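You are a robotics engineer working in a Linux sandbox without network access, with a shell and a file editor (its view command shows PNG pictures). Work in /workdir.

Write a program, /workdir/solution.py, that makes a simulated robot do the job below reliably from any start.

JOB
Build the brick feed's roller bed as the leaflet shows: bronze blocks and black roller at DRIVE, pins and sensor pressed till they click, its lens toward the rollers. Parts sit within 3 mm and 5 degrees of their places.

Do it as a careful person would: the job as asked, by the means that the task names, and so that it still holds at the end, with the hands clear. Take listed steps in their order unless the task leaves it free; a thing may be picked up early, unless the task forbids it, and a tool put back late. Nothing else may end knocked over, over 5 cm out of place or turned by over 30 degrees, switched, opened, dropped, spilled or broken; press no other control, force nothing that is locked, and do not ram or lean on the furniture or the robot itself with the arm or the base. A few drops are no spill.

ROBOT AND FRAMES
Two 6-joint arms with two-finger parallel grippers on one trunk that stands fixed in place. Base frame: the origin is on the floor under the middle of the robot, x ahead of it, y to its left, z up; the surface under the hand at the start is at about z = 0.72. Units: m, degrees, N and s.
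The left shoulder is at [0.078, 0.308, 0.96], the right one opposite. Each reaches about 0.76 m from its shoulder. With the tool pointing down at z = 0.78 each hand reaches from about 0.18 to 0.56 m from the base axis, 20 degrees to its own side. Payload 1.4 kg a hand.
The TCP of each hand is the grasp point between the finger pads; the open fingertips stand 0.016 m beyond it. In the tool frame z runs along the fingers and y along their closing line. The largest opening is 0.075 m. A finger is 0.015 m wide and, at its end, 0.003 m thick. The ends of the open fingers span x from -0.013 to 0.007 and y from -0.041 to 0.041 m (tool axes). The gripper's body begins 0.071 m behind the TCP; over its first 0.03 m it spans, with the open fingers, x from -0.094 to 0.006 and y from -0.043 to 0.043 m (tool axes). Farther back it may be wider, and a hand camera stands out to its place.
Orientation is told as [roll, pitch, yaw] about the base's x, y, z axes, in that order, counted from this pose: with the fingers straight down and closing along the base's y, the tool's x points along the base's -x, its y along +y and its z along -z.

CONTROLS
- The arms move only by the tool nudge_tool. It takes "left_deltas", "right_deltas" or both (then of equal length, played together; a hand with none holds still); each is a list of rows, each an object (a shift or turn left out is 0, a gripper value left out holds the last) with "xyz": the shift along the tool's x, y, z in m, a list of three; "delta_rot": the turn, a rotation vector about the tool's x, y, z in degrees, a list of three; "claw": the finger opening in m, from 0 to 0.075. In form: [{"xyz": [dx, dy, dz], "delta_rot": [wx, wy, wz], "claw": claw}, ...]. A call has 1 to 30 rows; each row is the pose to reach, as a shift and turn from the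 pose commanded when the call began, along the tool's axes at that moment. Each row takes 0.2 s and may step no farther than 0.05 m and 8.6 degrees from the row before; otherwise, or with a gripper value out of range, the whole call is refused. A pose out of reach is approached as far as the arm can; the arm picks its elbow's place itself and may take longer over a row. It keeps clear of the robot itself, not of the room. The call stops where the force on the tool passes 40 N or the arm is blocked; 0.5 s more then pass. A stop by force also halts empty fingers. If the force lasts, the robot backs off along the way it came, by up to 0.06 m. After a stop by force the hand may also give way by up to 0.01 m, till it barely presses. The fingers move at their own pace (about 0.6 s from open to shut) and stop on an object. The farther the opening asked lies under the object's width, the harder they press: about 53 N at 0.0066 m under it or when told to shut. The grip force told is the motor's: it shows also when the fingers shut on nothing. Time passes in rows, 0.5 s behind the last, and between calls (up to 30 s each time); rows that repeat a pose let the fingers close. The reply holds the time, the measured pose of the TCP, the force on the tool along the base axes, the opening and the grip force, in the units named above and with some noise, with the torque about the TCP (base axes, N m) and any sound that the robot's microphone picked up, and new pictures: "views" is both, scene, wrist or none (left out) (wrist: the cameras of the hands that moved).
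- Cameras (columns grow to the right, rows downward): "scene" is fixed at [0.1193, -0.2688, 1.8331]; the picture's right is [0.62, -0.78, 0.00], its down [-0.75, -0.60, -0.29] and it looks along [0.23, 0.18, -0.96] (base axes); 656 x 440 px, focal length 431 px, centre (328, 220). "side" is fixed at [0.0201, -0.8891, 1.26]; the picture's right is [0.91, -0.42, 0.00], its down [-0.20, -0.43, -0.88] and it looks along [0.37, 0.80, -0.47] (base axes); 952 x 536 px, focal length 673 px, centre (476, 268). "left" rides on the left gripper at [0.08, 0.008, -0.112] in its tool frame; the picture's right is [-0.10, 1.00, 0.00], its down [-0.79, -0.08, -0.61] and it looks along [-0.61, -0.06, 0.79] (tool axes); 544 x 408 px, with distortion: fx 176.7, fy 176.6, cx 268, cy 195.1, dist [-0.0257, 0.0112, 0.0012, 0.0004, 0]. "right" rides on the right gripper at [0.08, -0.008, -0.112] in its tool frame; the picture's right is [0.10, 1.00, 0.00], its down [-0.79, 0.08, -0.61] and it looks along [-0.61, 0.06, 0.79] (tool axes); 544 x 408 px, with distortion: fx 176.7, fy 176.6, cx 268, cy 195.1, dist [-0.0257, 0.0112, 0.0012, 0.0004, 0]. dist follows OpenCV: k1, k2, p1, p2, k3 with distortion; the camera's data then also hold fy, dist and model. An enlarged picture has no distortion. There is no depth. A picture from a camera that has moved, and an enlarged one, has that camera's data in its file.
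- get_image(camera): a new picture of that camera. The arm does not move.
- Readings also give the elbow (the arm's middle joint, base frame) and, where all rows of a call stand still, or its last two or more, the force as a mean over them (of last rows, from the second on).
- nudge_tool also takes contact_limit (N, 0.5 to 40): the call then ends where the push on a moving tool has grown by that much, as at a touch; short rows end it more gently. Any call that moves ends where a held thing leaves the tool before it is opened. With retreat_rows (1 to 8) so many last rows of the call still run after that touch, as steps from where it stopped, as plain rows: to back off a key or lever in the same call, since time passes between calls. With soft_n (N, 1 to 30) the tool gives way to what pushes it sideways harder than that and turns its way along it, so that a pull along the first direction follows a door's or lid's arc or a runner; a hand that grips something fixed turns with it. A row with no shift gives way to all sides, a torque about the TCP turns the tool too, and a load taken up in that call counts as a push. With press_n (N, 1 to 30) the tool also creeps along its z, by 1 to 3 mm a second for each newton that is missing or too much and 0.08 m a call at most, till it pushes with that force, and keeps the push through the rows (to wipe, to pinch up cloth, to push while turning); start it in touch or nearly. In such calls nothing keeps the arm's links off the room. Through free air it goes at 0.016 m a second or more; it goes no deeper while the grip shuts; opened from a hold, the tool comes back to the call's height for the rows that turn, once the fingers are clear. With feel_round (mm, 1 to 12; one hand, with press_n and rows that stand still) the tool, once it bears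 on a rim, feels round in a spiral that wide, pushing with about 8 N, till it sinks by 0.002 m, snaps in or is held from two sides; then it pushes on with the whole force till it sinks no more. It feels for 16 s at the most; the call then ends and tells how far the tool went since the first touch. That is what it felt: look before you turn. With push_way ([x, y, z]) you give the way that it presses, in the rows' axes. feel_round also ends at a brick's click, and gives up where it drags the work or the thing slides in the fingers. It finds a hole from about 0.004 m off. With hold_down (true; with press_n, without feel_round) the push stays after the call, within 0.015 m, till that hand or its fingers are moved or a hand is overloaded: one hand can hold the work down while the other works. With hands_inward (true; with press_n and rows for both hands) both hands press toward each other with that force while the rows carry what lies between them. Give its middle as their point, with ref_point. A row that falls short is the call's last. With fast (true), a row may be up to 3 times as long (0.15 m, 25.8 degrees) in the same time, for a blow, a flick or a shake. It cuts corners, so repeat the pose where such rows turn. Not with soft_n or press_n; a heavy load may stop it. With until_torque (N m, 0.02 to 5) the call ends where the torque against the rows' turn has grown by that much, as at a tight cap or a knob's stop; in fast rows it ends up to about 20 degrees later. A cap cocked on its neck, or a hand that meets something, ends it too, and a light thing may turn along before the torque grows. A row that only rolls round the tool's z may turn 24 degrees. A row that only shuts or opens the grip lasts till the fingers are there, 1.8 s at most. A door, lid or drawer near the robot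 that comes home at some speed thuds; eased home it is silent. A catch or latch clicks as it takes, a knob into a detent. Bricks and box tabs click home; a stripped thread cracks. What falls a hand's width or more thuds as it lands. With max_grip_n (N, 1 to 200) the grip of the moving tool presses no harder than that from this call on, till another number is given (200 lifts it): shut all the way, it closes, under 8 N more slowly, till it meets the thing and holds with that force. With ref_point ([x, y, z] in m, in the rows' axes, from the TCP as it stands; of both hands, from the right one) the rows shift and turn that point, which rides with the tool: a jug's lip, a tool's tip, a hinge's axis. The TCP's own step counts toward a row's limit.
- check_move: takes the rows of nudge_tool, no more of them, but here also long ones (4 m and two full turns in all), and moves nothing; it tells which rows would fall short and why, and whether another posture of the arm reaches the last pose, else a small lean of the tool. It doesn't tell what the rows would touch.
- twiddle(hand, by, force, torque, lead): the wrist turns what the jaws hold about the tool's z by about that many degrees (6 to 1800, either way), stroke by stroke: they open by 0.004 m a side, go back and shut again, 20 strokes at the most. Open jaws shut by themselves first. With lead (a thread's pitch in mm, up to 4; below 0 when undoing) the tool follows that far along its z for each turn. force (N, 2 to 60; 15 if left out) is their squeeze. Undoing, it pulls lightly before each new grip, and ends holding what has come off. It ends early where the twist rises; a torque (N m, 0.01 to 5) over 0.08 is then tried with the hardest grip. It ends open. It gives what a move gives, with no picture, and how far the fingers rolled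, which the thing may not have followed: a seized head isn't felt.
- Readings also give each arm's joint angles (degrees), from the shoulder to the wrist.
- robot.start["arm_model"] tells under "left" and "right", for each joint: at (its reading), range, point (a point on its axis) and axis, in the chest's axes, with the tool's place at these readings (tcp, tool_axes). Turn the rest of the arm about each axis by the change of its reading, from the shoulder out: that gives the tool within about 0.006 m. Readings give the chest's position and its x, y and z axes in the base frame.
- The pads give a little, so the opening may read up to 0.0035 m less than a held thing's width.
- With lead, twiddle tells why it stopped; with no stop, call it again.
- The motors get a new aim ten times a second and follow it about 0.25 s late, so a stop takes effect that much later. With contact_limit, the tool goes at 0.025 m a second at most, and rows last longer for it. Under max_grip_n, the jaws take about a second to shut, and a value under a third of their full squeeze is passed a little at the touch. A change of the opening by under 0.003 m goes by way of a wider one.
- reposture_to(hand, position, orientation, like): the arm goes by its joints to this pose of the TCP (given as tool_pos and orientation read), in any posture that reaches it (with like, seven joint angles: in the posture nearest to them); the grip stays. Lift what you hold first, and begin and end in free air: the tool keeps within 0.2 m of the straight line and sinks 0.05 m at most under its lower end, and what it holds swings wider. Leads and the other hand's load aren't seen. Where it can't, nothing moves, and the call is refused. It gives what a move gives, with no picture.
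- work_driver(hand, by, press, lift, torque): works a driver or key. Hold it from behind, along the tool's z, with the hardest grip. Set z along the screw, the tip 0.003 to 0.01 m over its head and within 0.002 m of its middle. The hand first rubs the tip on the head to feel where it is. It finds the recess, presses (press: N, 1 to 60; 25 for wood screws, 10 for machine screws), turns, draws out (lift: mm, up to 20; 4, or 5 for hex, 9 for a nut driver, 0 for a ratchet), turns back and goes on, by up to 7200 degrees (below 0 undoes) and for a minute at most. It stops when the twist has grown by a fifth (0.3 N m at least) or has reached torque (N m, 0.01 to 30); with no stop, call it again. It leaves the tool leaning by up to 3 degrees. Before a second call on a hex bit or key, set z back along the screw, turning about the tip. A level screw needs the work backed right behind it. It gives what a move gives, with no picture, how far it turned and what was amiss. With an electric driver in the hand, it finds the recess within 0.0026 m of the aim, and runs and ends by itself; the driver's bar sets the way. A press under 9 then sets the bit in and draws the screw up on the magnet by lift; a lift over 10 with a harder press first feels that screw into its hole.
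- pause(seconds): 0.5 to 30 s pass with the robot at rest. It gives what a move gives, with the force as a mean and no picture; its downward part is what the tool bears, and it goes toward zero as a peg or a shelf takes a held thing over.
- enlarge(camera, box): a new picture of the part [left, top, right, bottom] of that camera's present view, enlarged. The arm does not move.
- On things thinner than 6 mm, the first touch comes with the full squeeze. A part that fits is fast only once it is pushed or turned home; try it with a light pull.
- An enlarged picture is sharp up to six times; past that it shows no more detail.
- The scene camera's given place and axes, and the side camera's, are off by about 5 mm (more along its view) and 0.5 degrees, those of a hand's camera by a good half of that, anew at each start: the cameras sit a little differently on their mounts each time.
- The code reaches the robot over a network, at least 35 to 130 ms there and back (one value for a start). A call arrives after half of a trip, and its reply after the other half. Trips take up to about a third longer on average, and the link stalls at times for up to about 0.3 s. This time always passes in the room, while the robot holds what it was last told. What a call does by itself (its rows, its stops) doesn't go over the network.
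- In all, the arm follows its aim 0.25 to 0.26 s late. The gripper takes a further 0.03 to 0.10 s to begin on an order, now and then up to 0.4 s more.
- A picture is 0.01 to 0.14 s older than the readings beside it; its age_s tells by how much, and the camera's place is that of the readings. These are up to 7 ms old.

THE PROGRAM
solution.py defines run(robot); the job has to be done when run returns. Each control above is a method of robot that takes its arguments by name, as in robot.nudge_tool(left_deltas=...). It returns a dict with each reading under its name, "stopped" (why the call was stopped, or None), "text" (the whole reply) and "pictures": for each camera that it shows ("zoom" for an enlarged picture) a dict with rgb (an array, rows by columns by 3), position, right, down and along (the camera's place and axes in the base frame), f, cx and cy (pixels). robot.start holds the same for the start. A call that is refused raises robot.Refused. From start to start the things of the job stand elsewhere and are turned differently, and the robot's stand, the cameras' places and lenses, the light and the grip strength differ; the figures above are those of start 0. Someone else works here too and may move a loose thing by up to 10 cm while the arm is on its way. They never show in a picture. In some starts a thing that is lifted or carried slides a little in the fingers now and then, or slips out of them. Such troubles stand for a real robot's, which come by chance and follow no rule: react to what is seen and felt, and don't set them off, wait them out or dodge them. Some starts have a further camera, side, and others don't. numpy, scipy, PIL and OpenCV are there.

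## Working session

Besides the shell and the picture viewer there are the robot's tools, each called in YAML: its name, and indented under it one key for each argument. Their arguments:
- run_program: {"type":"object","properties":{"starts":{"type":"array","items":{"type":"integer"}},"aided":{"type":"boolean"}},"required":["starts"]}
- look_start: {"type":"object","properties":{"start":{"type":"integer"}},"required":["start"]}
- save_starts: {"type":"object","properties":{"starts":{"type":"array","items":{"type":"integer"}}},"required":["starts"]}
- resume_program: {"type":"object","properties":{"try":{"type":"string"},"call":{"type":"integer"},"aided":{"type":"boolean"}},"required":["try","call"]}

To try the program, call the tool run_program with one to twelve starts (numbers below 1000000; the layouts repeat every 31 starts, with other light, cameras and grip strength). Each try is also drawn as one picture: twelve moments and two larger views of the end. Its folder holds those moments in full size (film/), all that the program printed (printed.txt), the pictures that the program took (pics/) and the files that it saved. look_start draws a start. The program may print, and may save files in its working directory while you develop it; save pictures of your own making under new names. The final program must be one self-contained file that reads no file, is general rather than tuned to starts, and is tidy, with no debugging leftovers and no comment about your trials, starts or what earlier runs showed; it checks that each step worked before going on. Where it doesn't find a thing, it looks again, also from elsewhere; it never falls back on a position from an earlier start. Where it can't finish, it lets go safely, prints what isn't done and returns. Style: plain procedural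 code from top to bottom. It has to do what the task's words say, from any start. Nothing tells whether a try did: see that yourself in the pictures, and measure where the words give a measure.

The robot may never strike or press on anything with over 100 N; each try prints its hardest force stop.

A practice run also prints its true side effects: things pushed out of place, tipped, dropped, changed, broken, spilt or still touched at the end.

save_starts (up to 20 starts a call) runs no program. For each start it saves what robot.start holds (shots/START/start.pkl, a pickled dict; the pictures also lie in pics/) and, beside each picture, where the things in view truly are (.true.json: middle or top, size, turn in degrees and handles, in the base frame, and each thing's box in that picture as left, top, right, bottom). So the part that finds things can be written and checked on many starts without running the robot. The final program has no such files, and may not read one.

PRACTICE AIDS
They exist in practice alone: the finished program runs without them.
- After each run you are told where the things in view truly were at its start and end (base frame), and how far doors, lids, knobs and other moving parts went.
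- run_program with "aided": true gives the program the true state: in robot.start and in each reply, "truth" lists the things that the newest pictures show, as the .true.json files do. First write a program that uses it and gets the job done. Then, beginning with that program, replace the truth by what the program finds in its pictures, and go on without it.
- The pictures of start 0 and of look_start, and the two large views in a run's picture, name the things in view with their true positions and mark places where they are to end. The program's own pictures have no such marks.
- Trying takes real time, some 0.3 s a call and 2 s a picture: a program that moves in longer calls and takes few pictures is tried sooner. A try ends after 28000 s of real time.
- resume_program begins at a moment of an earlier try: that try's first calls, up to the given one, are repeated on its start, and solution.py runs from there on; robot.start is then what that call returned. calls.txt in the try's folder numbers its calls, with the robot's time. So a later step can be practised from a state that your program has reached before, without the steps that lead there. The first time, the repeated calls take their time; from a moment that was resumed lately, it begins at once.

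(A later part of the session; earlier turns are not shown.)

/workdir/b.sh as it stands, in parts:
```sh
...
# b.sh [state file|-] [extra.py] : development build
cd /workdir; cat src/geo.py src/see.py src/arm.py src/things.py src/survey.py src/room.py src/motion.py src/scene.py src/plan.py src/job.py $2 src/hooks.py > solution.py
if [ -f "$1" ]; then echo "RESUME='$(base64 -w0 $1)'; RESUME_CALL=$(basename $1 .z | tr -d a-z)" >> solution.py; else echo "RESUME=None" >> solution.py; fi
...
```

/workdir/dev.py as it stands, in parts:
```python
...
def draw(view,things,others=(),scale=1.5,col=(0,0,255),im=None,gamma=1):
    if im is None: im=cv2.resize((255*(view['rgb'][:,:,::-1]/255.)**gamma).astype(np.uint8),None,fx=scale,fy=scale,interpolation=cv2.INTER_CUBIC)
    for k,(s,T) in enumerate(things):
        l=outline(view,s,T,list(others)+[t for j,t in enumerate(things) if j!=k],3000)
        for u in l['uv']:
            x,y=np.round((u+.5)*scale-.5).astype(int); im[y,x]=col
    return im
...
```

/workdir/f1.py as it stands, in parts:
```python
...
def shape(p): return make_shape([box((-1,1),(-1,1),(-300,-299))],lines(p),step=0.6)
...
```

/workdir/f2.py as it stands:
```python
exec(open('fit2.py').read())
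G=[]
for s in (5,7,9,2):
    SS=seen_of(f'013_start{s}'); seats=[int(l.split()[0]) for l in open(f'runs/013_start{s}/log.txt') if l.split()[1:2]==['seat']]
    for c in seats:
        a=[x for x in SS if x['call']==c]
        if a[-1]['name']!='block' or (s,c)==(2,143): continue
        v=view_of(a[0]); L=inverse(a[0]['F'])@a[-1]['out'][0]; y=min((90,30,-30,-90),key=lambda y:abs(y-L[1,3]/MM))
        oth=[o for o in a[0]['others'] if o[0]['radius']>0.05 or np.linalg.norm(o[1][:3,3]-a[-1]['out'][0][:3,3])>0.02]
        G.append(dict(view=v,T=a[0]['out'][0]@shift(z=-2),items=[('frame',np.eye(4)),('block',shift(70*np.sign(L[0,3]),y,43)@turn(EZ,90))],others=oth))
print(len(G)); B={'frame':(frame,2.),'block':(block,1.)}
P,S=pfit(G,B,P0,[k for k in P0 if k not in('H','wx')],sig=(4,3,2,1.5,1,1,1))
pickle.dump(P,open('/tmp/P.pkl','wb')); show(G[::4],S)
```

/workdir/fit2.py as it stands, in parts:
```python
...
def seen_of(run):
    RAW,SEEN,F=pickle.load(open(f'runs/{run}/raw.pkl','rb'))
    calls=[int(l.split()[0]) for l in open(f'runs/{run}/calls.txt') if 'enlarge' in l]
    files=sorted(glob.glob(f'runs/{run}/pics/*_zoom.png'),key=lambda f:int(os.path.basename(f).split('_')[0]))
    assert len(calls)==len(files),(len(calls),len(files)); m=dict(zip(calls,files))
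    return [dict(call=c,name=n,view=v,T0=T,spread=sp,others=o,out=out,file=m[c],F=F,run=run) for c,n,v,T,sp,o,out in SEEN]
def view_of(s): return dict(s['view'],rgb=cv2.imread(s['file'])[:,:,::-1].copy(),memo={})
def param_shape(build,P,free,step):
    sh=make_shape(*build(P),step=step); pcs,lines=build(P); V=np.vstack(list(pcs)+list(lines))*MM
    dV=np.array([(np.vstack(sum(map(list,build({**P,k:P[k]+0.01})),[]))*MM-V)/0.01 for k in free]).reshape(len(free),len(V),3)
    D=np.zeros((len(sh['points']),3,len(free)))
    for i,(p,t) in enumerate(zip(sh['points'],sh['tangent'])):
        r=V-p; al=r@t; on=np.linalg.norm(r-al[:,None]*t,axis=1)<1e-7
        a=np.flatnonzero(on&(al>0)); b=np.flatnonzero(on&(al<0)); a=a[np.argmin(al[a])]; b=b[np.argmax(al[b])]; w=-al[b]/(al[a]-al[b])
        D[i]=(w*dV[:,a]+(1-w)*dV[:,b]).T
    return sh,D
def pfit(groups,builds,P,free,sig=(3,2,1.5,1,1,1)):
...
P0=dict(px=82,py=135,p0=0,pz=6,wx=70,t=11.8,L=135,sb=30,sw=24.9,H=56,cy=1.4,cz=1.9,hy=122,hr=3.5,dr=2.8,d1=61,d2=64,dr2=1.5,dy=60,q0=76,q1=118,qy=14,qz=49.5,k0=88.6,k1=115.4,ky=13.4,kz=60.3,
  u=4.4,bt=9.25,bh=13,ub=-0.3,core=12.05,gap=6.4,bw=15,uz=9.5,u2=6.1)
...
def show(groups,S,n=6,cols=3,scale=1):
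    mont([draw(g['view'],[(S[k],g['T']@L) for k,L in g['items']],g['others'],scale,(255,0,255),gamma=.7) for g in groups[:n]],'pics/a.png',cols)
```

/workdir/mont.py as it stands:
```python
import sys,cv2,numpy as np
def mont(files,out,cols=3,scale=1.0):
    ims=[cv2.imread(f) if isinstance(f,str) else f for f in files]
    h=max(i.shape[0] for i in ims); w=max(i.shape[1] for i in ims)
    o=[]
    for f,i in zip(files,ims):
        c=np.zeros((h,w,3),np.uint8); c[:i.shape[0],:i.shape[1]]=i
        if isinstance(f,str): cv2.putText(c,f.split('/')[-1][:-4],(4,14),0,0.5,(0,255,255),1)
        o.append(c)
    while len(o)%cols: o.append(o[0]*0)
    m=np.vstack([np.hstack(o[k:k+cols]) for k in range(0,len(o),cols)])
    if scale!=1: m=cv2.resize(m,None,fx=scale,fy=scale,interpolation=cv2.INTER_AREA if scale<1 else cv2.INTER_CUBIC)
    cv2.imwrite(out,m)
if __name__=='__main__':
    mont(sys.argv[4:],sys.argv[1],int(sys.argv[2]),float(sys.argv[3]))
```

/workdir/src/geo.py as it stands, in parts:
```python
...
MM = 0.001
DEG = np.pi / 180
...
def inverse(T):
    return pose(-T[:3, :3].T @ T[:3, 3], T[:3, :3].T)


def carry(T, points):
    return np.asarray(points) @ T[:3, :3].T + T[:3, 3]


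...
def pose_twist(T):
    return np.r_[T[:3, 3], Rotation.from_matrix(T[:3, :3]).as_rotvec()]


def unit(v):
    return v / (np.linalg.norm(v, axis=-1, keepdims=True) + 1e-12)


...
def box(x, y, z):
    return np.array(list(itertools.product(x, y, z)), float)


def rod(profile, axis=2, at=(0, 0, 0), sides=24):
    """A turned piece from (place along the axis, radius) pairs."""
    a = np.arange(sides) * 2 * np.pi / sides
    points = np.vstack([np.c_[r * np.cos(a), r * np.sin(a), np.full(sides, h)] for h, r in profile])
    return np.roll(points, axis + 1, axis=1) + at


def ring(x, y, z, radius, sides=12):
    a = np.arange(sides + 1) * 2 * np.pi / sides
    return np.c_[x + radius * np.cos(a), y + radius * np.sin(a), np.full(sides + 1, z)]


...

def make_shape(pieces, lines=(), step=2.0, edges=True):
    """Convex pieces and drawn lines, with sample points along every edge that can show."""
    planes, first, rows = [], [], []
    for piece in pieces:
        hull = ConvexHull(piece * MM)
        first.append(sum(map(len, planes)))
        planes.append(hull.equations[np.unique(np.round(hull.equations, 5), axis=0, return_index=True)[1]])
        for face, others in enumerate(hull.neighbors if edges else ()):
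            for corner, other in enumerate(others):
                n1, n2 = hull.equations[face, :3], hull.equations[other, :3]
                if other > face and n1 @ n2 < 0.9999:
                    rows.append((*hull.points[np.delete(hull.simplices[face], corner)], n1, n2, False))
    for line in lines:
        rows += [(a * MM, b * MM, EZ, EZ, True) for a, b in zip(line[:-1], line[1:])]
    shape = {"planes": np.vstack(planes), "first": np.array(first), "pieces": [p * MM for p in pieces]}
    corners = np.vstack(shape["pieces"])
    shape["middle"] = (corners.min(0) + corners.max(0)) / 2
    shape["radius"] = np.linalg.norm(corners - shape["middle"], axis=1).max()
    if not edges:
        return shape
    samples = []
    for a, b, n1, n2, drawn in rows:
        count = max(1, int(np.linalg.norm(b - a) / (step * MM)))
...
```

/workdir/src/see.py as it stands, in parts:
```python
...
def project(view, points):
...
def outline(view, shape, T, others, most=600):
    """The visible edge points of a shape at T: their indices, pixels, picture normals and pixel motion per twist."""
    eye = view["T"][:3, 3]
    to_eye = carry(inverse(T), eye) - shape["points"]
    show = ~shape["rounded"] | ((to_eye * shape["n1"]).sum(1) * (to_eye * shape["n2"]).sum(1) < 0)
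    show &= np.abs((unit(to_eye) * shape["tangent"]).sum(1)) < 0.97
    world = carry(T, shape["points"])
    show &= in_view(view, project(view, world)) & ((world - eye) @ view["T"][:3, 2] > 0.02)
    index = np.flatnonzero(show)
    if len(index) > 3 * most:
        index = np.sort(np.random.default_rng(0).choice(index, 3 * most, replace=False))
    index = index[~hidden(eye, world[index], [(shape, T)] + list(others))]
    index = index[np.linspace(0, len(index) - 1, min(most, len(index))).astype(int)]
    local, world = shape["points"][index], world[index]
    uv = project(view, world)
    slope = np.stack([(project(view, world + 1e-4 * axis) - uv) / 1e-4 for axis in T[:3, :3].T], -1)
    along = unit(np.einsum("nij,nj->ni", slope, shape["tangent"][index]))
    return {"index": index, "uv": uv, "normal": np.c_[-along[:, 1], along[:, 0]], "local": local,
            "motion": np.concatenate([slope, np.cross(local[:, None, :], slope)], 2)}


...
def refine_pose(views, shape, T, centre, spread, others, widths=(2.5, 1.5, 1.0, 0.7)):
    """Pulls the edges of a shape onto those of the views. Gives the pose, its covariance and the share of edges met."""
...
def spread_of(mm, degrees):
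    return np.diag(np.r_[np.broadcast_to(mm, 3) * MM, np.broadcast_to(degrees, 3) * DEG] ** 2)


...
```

View /workdir/pics/a.png

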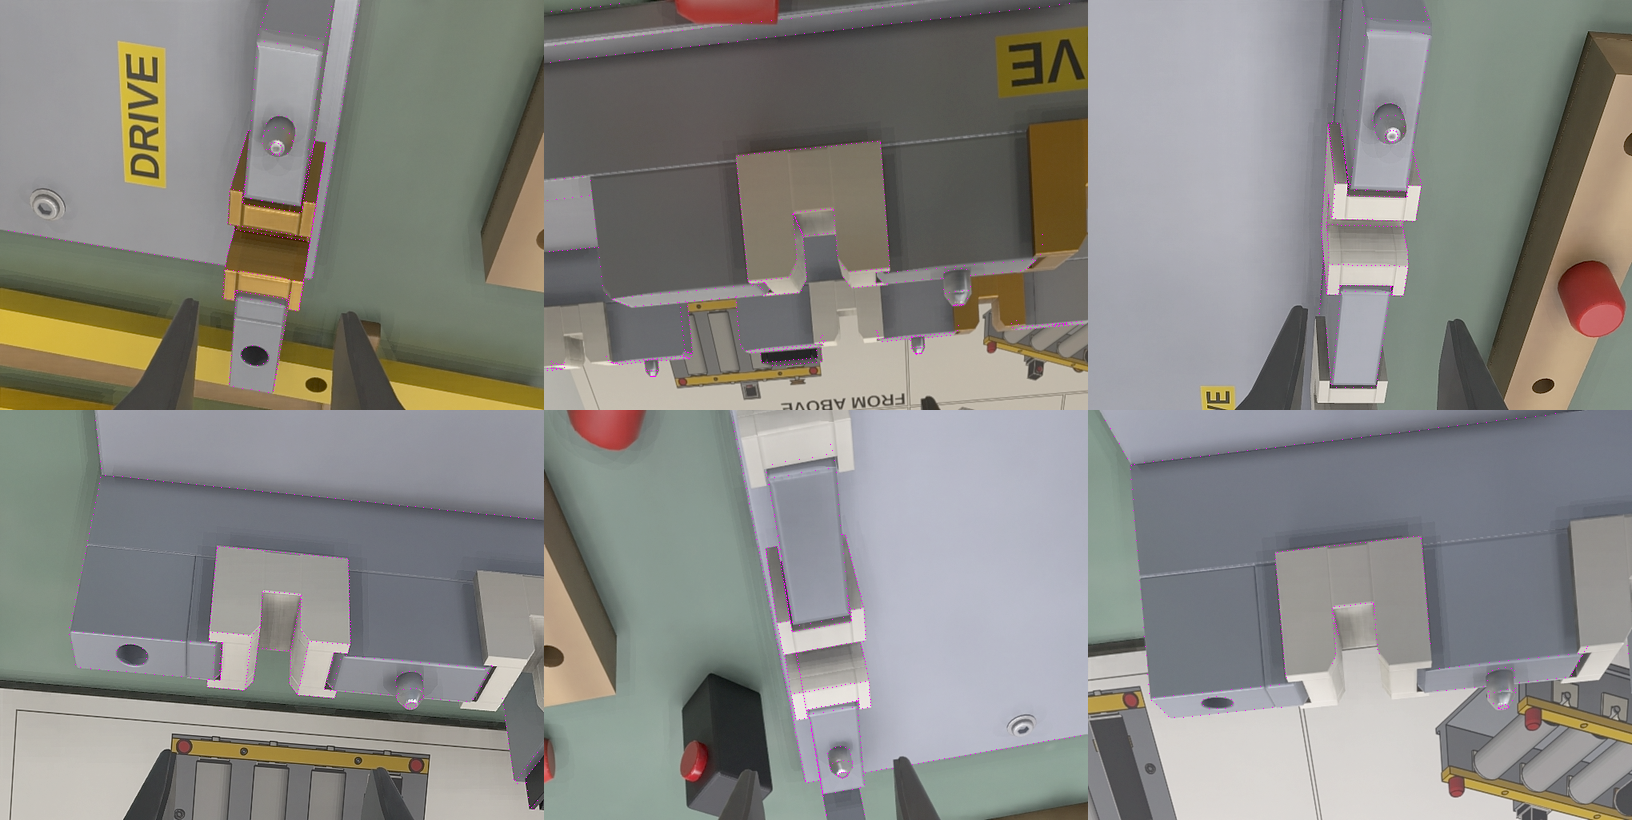

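```bash
cd /workdir; python - <<'EOF'
s=open('src/geo.py').read()
s=s.replace('''def make_shape(pieces, lines=(), step=2.0, edges=True):
    """Convex pieces and drawn lines, with sample points along every edge that can show."""''','''def make_shape(pieces, lines=(), step=2.0, edges=True, bevel=0.0):
    """Convex pieces and drawn lines, with sample points along every edge that can show. Edges are rounded by bevel."""''')
s=s.replace('''"pieces": [p * MM for p in pieces]}''','''"pieces": [p * MM for p in pieces], "bevel": bevel * MM}''')
open('src/geo.py','w').write(s)
s=open('src/see.py').read()
s=s.replace('''    local, world = shape["points"][index], world[index]
''','''    n1, n2 = shape["n1"][index], shape["n2"][index]
    a, b = ((to_eye[index] * n).sum(1, keepdims=True) for n in (n1, n2))
    outward = unit(np.where(a * b < 0, n1 * np.abs(b) + n2 * np.abs(a), n1 + n2))
    local = shape["points"][index] + shape["bevel"] * (outward - (n1 + n2) / (1 + np.maximum((n1 * n2).sum(1, keepdims=True), 0)))
    world = carry(T, local)
''')
open('src/see.py','w').write(s)
s=open('fit2.py').read()
s=s.replace("sh=make_shape(*build(P),step=step);","sh=make_shape(*build(P),step=step,bevel=BEV.get(build.__name__,0));").replace("def param_shape","BEV={}\ndef param_shape")
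open('fit2.py','w').write(s)
s=open('f2.py').read()
s=s[:s.index('P,S=pfit')]+'''
for bf,bb in ((0,0),(0.5,0.3),(0.5,0.5),(0.8,0.8),(1.2,0.5)):
    BEV.update(frame=bf,block=bb); print(bf,bb)
    P,S=pfit(G,B,P0,[k for k in P0 if k not in('H','wx')],sig=(3,2,1.5,1,1,0.7,0.7))
    E=[];SH=[]
    for g in G:
        T=g['T']@g['items'][1][1]; R,_,sh=refine_pose([g['view']],S['block'],T,T,spread_of(3,3),g['others']+[(S['frame'],g['T'])],(2.5,1.5,1,.7,.7))
        d=R[:3,3]-T[:3,3]; E.append((d@unit(T[:3,3]-g['view']['T'][:3,3])/MM,np.linalg.norm(pose_twist(inverse(T)@R)[3:])/DEG)); SH.append(sh)
    E=np.array(E); print('  depth',E[:,0].round(1),'sd',E[:,0].std().round(2),'rot',E[:,1].mean().round(2),np.mean(SH))
'''
open('f2.py','w').write(s)
EOF
export OMP_NUM_THREADS=1; time python f2.py
```

```text
24
0 0
inl 0.92 {'px': 81.54, 'py': 134.44, 'p0': -0.15, 'pz': 6.22, 't': 11.89, 'L': 134.57, 'sb': 29.9, 'sw': 24.65, 'cy': 1.33, 'cz': 1.95, 'hy': 121.79, 'hr': 3.52, 'dr': 2.94, 'd1': 61.01, 'd2': 63.33, 'dr2': 1.18, 'dy': 59.92, 'q0': 76.0, 'q1': 123.06, 'qy': 13.39, 'qz': 49.93, 'k0': 89.0, 'k1': 115.31, 'ky': 13.47, 'kz': 59.79, 'u': 4.28, 'bt': 9.17, 'bh': 12.75, 'ub': -0.38, 'core': 12.0, 'gap': 6.44, 'bw': 14.99, 'uz': 9.77, 'u2': 6.16}
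  depth [ 1.   0.3 -0.3  0.2 -0.7  0.5  1.2 -0.1 -0.1 -0.1 -0.2  0.3 -0.3  1.1  0.5 -0.3 -0.1  0.1 -0.6  0.3 -0.1  0.3  0.  -0.4] sd 0.48 rot 0.45 0.9500384453510177
0.5 0.3
inl 0.93 {'px': 81.59, 'py': 134.53, 'p0': -0.42, 'pz': 6.07, 't': 12.05, 'L': 134.64, 'sb': 30.06, 'sw': 24.49, 'cy': 1.36, 'cz': 2.04, 'hy': 121.76, 'hr': 3.53, 'dr': 3.02, 'd1': 61.16, 'd2': 63.2, 'dr2': 1.61, 'dy': 59.99, 'q0': 76.0, 'q1': 123.29, 'qy': 13.45, 'qz': 49.88, 'k0': 88.86, 'k1': 115.39, 'ky': 13.58, 'kz': 59.98, 'u': 4.26, 'bt': 9.22, 'bh': 12.85, 'ub': -0.3, 'core': 12.04, 'gap': 6.4, 'bw': 15.02, 'uz': 9.77, 'u2': 6.13}
  depth [ 1.2  0.5 -0.2  0.3 -0.8  0.2  0.9 -0.2 -0.7 -0.1  0.   0.2 -0.3  0.8  0.5 -0.5 -0.1  0.5 -0.5  0.3 -0.1  0.3  0.2  0.5] sd 0.49 rot 0.49 0.9493985394581276
0.5 0.5
inl 0.92 {'px': 81.6, 'py': 134.52, 'p0': -0.42, 'pz': 6.08, 't': 12.06, 'L': 134.64, 'sb': 30.07, 'sw': 24.51, 'cy': 1.36, 'cz': 1.99, 'hy': 121.76, 'hr': 3.53, 'dr': 3.04, 'd1': 61.03, 'd2': 63.2, 'dr2': 1.61, 'dy': 59.98, 'q0': 76.0, 'q1': 123.52, 'qy': 13.32, 'qz': 49.87, 'k0': 88.87, 'k1': 115.38, 'ky': 13.58, 'kz': 60.0, 'u': 4.25, 'bt': 9.25, 'bh': 12.91, 'ub': -0.15, 'core': 12.07, 'gap': 6.35, 'bw': 15.04, 'uz': 9.79, 'u2': 6.12}
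  depth [ 1.4  0.5 -0.3  0.3 -0.7 -0.1  0.6 -0.3 -1.  -0.1  0.  -0.  -0.4  0.6  0.6 -0.9 -0.2  0.5 -0.6  0.3 -0.   0.4  0.2  0.7] sd 0.56 rot 0.55 0.9451184373974426
0.8 0.8
inl 0.91 {'px': 81.74, 'py': 134.61, 'p0': -0.34, 'pz': 5.98, 't': 12.14, 'L': 134.69, 'sb': 30.15, 'sw': 24.46, 'cy': 1.37, 'cz': 2.01, 'hy': 121.74, 'hr': 3.54, 'dr': 3.1, 'd1': 61.0, 'd2': 63.21, 'dr2': 1.59, 'dy': 59.98, 'q0': 76.0, 'q1': 123.76, 'qy': 13.32, 'qz': 49.78, 'k0': 88.8, 'k1': 115.47, 'ky': 13.64, 'kz': 60.07, 'u': 4.23, 'bt': 9.29, 'bh': 12.97, 'ub': 0.15, 'core': 12.12, 'gap': 6.2, 'bw': 15.07, 'uz': 9.8, 'u2': 6.09}
  depth [ 1.6  0.5 -0.3  0.3 -0.4 -0.2  0.3 -0.5 -1.4 -0.7  0.  -0.4 -0.5  0.6  0.6 -1.1  0.3  0.8 -0.6  0.3  0.1  0.7  0.3  1.1] sd 0.68 rot 0.61 0.9323559897603522
1.2 0.5
inl 0.92 {'px': 81.7, 'py': 134.66, 'p0': -0.51, 'pz': 5.9, 't': 12.23, 'L': 134.66, 'sb': 30.27, 'sw': 24.37, 'cy': 1.42, 'cz': 2.41, 'hy': 121.67, 'hr': 3.54, 'dr': 3.16, 'd1': 60.91, 'd2': 63.2, 'dr2': 1.56, 'dy': 59.99, 'q0': 76.0, 'q1': 124.94, 'qy': 13.06, 'qz': 49.58, 'k0': 88.75, 'k1': 115.64, 'ky': 13.75, 'kz': 60.06, 'u': 4.24, 'bt': 9.26, 'bh': 12.85, 'ub': -0.28, 'core': 12.04, 'gap': 6.35, 'bw': 15.0, 'uz': 9.69, 'u2': 6.11}
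  depth [ 1.4  0.5 -0.2  0.3 -0.7  0.   0.6 -0.3 -0.6 -0.  -0.1 -0.2 -0.3  0.5  0.5 -0.6  0.2  0.7 -0.5  0.4  0.3  0.5  0.3  1. ] sd 0.51 rot 0.54 0.9434423546784746
real	0m23.155s
user	0m22.856s
sys	0m0.308s
```

```bash
cd /workdir; python - <<'EOF'
s=open('src/geo.py').read()
s=s.replace(", edges=True, bevel=0.0):",", edges=True):").replace(" Edges are rounded by bevel.","").replace(', "bevel": bevel * MM}','}')
open('src/geo.py','w').write(s)
s=open('src/see.py').read()
a=s.index('    n1, n2 = shape["n1"][index]'); b=s.index('    uv = project(view, world)\n    slope')
s=s[:a]+'    local, world = shape["points"][index], world[index]\n'+s[b:]
open('src/see.py','w').write(s)
s=open('fit2.py').read()
s=s.replace(",bevel=BEV.get(build.__name__,0)","")
open('fit2.py','w').write(s)
EOF
python mont.py pics/a.png 3 1 runs/013_start0/o0111_*pin.jpg runs/013_start0/o0135_*pin.jpg runs/013_start8/o0315_*frame.jpg runs/013_start4/o0049_*sensor.jpg runs/013_start11/o0078_*sensor.jpg runs/013_start16/o0235_*bar.jpg
```

```text
(no output)
```

View /workdir/pics/a.png

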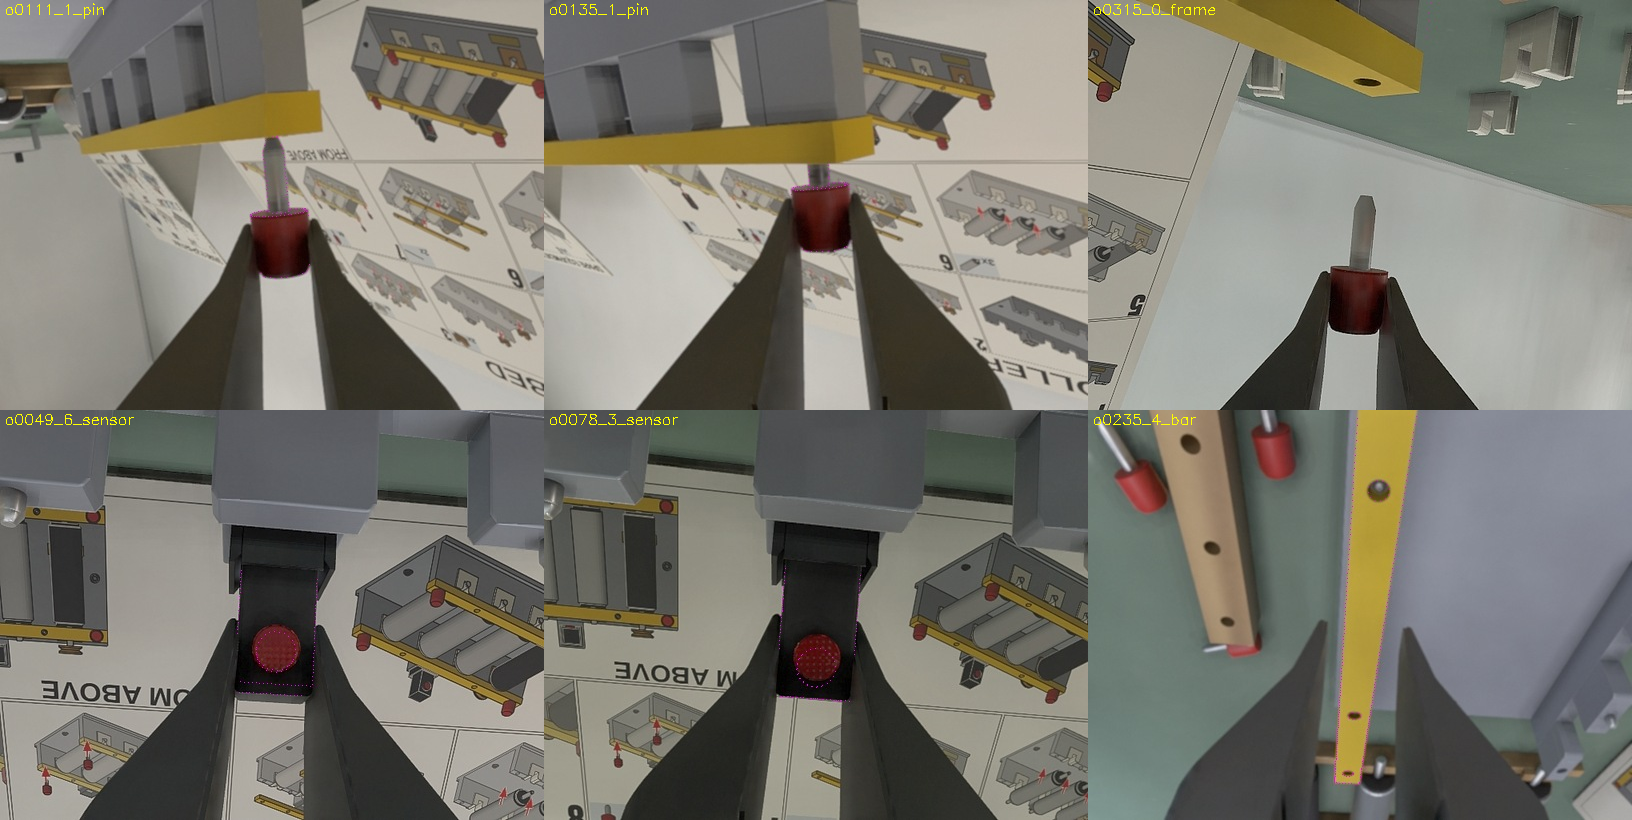

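```bash
cd /workdir; cat >> fit2.py <<'EOF'
def pin(P):
    g=type('G',(),P); return [rod([(-8.5,g.r),(g.z1,g.r),(g.z2,g.r2)]),rod([(-8.5,g.s),(g.t1,g.s),(g.t2,g.s2)],sides=12)],[]
def sensor(P):
    g=type('G',(),P); return [box((-g.a,g.a),(-g.b,g.b),(-g.h,g.h)),rod([(g.a,g.lr),(g.lx,g.lr)],0,(0,0,g.lz))],[]
def bar(P):
    g=type('G',(),P); return [box((-g.l,g.l),(-g.w,g.w),(-g.t,g.t))],[ring(x,0,z,r) for x,r in ((-122,g.r1),(-60,g.r2),(60,g.r2),(122,g.r1)) for z in (-g.t,g.t)]
def roller(P):
    g=type('G',(),P); return [rod([(-g.l,g.r2),(-g.l2,g.r),(g.l2,g.r),(g.l,g.r2)],0,sides=36),rod([(-g.e,g.s),(-g.l,g.s)],0,sides=16),rod([(g.l,g.s),(g.e,g.s)],0,sides=16)],[]
def droller(P):
    g=type('G',(),P); return roller(P)[0]+[rod([(g.p0,g.pr),(g.p1,g.pr)],0)],[]
EOF
cat > f3.py <<'EOF'
exec(open('fit2.py').read())
SS=sum([seen_of(f'013_start{s}') for s in (0,4,8,11,13,16)],[])
def groups(name,n=40,minf=650):
    a=[x for x in SS if x['name']==name and x['out'][2]>0.6 and x['view']['f'][0]>minf]; a=a[::max(1,len(a)//n)]; print(name,len(a))
    return [dict(view=view_of(x),T=x['out'][0],items=[(name,np.eye(4))],others=x['others']) for x in a]
G=groups('pin'); P=dict(r=8,z1=5.4,z2=8.6,r2=6.6,s=2.75,t1=-24.8,t2=-28.6,s2=1.55)
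P,S=pfit(G,{'pin':(pin,1.)},P,[k for k in P if k!='r'],sig=(5,4,3,2,1.5,1,1,1)); ims=[draw(g['view'],[(S['pin'],g['T'])],g['others'],1,(255,0,255),gamma=.7) for g in G[3::9][:3]]
G=groups('sensor'); P=dict(a=9.85,b=9.85,h=19.85,lr=6,lx=13,lz=10.5)
P,S=pfit(G,{'sensor':(sensor,1.)},P,[k for k in P if k!='h'],sig=(8,6,5,4,3,2,1.5,1,1,1)); ims+=[draw(g['view'],[(S['sensor'],g['T'])],g['others'],1,(255,0,255),gamma=.7) for g in G[3::9][:3]]
mont(ims,'pics/a.png',3)
G=groups('bar',minf=0); P=dict(l=135,w=7.9,t=4.9,r1=3.4,r2=3.4)
P,S=pfit(G,{'bar':(bar,2.)},P,list(P),sig=(3,2,1.5,1,1,1))
SS=sum([seen_of(f'013_start{s}') for s in (9,7)],[])
G=groups('roller',minf=0); P=dict(l=59.5,l2=57,r=18,r2=15.5,e=83,s=4)
P,S=pfit(G,{'roller':(roller,2.)},P,[k for k in P if k!='r'],sig=(3,2,1.5,1,1,1)); mont([draw(g['view'],[(S['roller'],g['T'])],g['others'],1,(255,0,255),gamma=.7) for g in G[1::5][:6]],'pics/b.png',3)
EOF
export OMP_NUM_THREADS=1; time python f3.py
```

```text
pin 33
inl 0.93 {'z1': 5.15, 'z2': 8.66, 'r2': 6.79, 's': 1.28, 't1': -24.46, 't2': -28.13, 's2': 0.89}
sensor 44
inl 0.95 {'a': 9.2, 'b': 9.43, 'lr': 5.8, 'lx': 12.24, 'lz': 9.16}
bar 44
inl 0.96 {'l': 135.89, 'w': 8.12, 't': 4.51, 'r1': 3.2, 'r2': 3.52}
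roller 50
inl 0.94 {'l': 59.1, 'l2': 56.64, 'r2': 15.64, 'e': 81.7, 's': 4.07}
real	0m14.330s
user	0m13.564s
sys	0m0.795s
```

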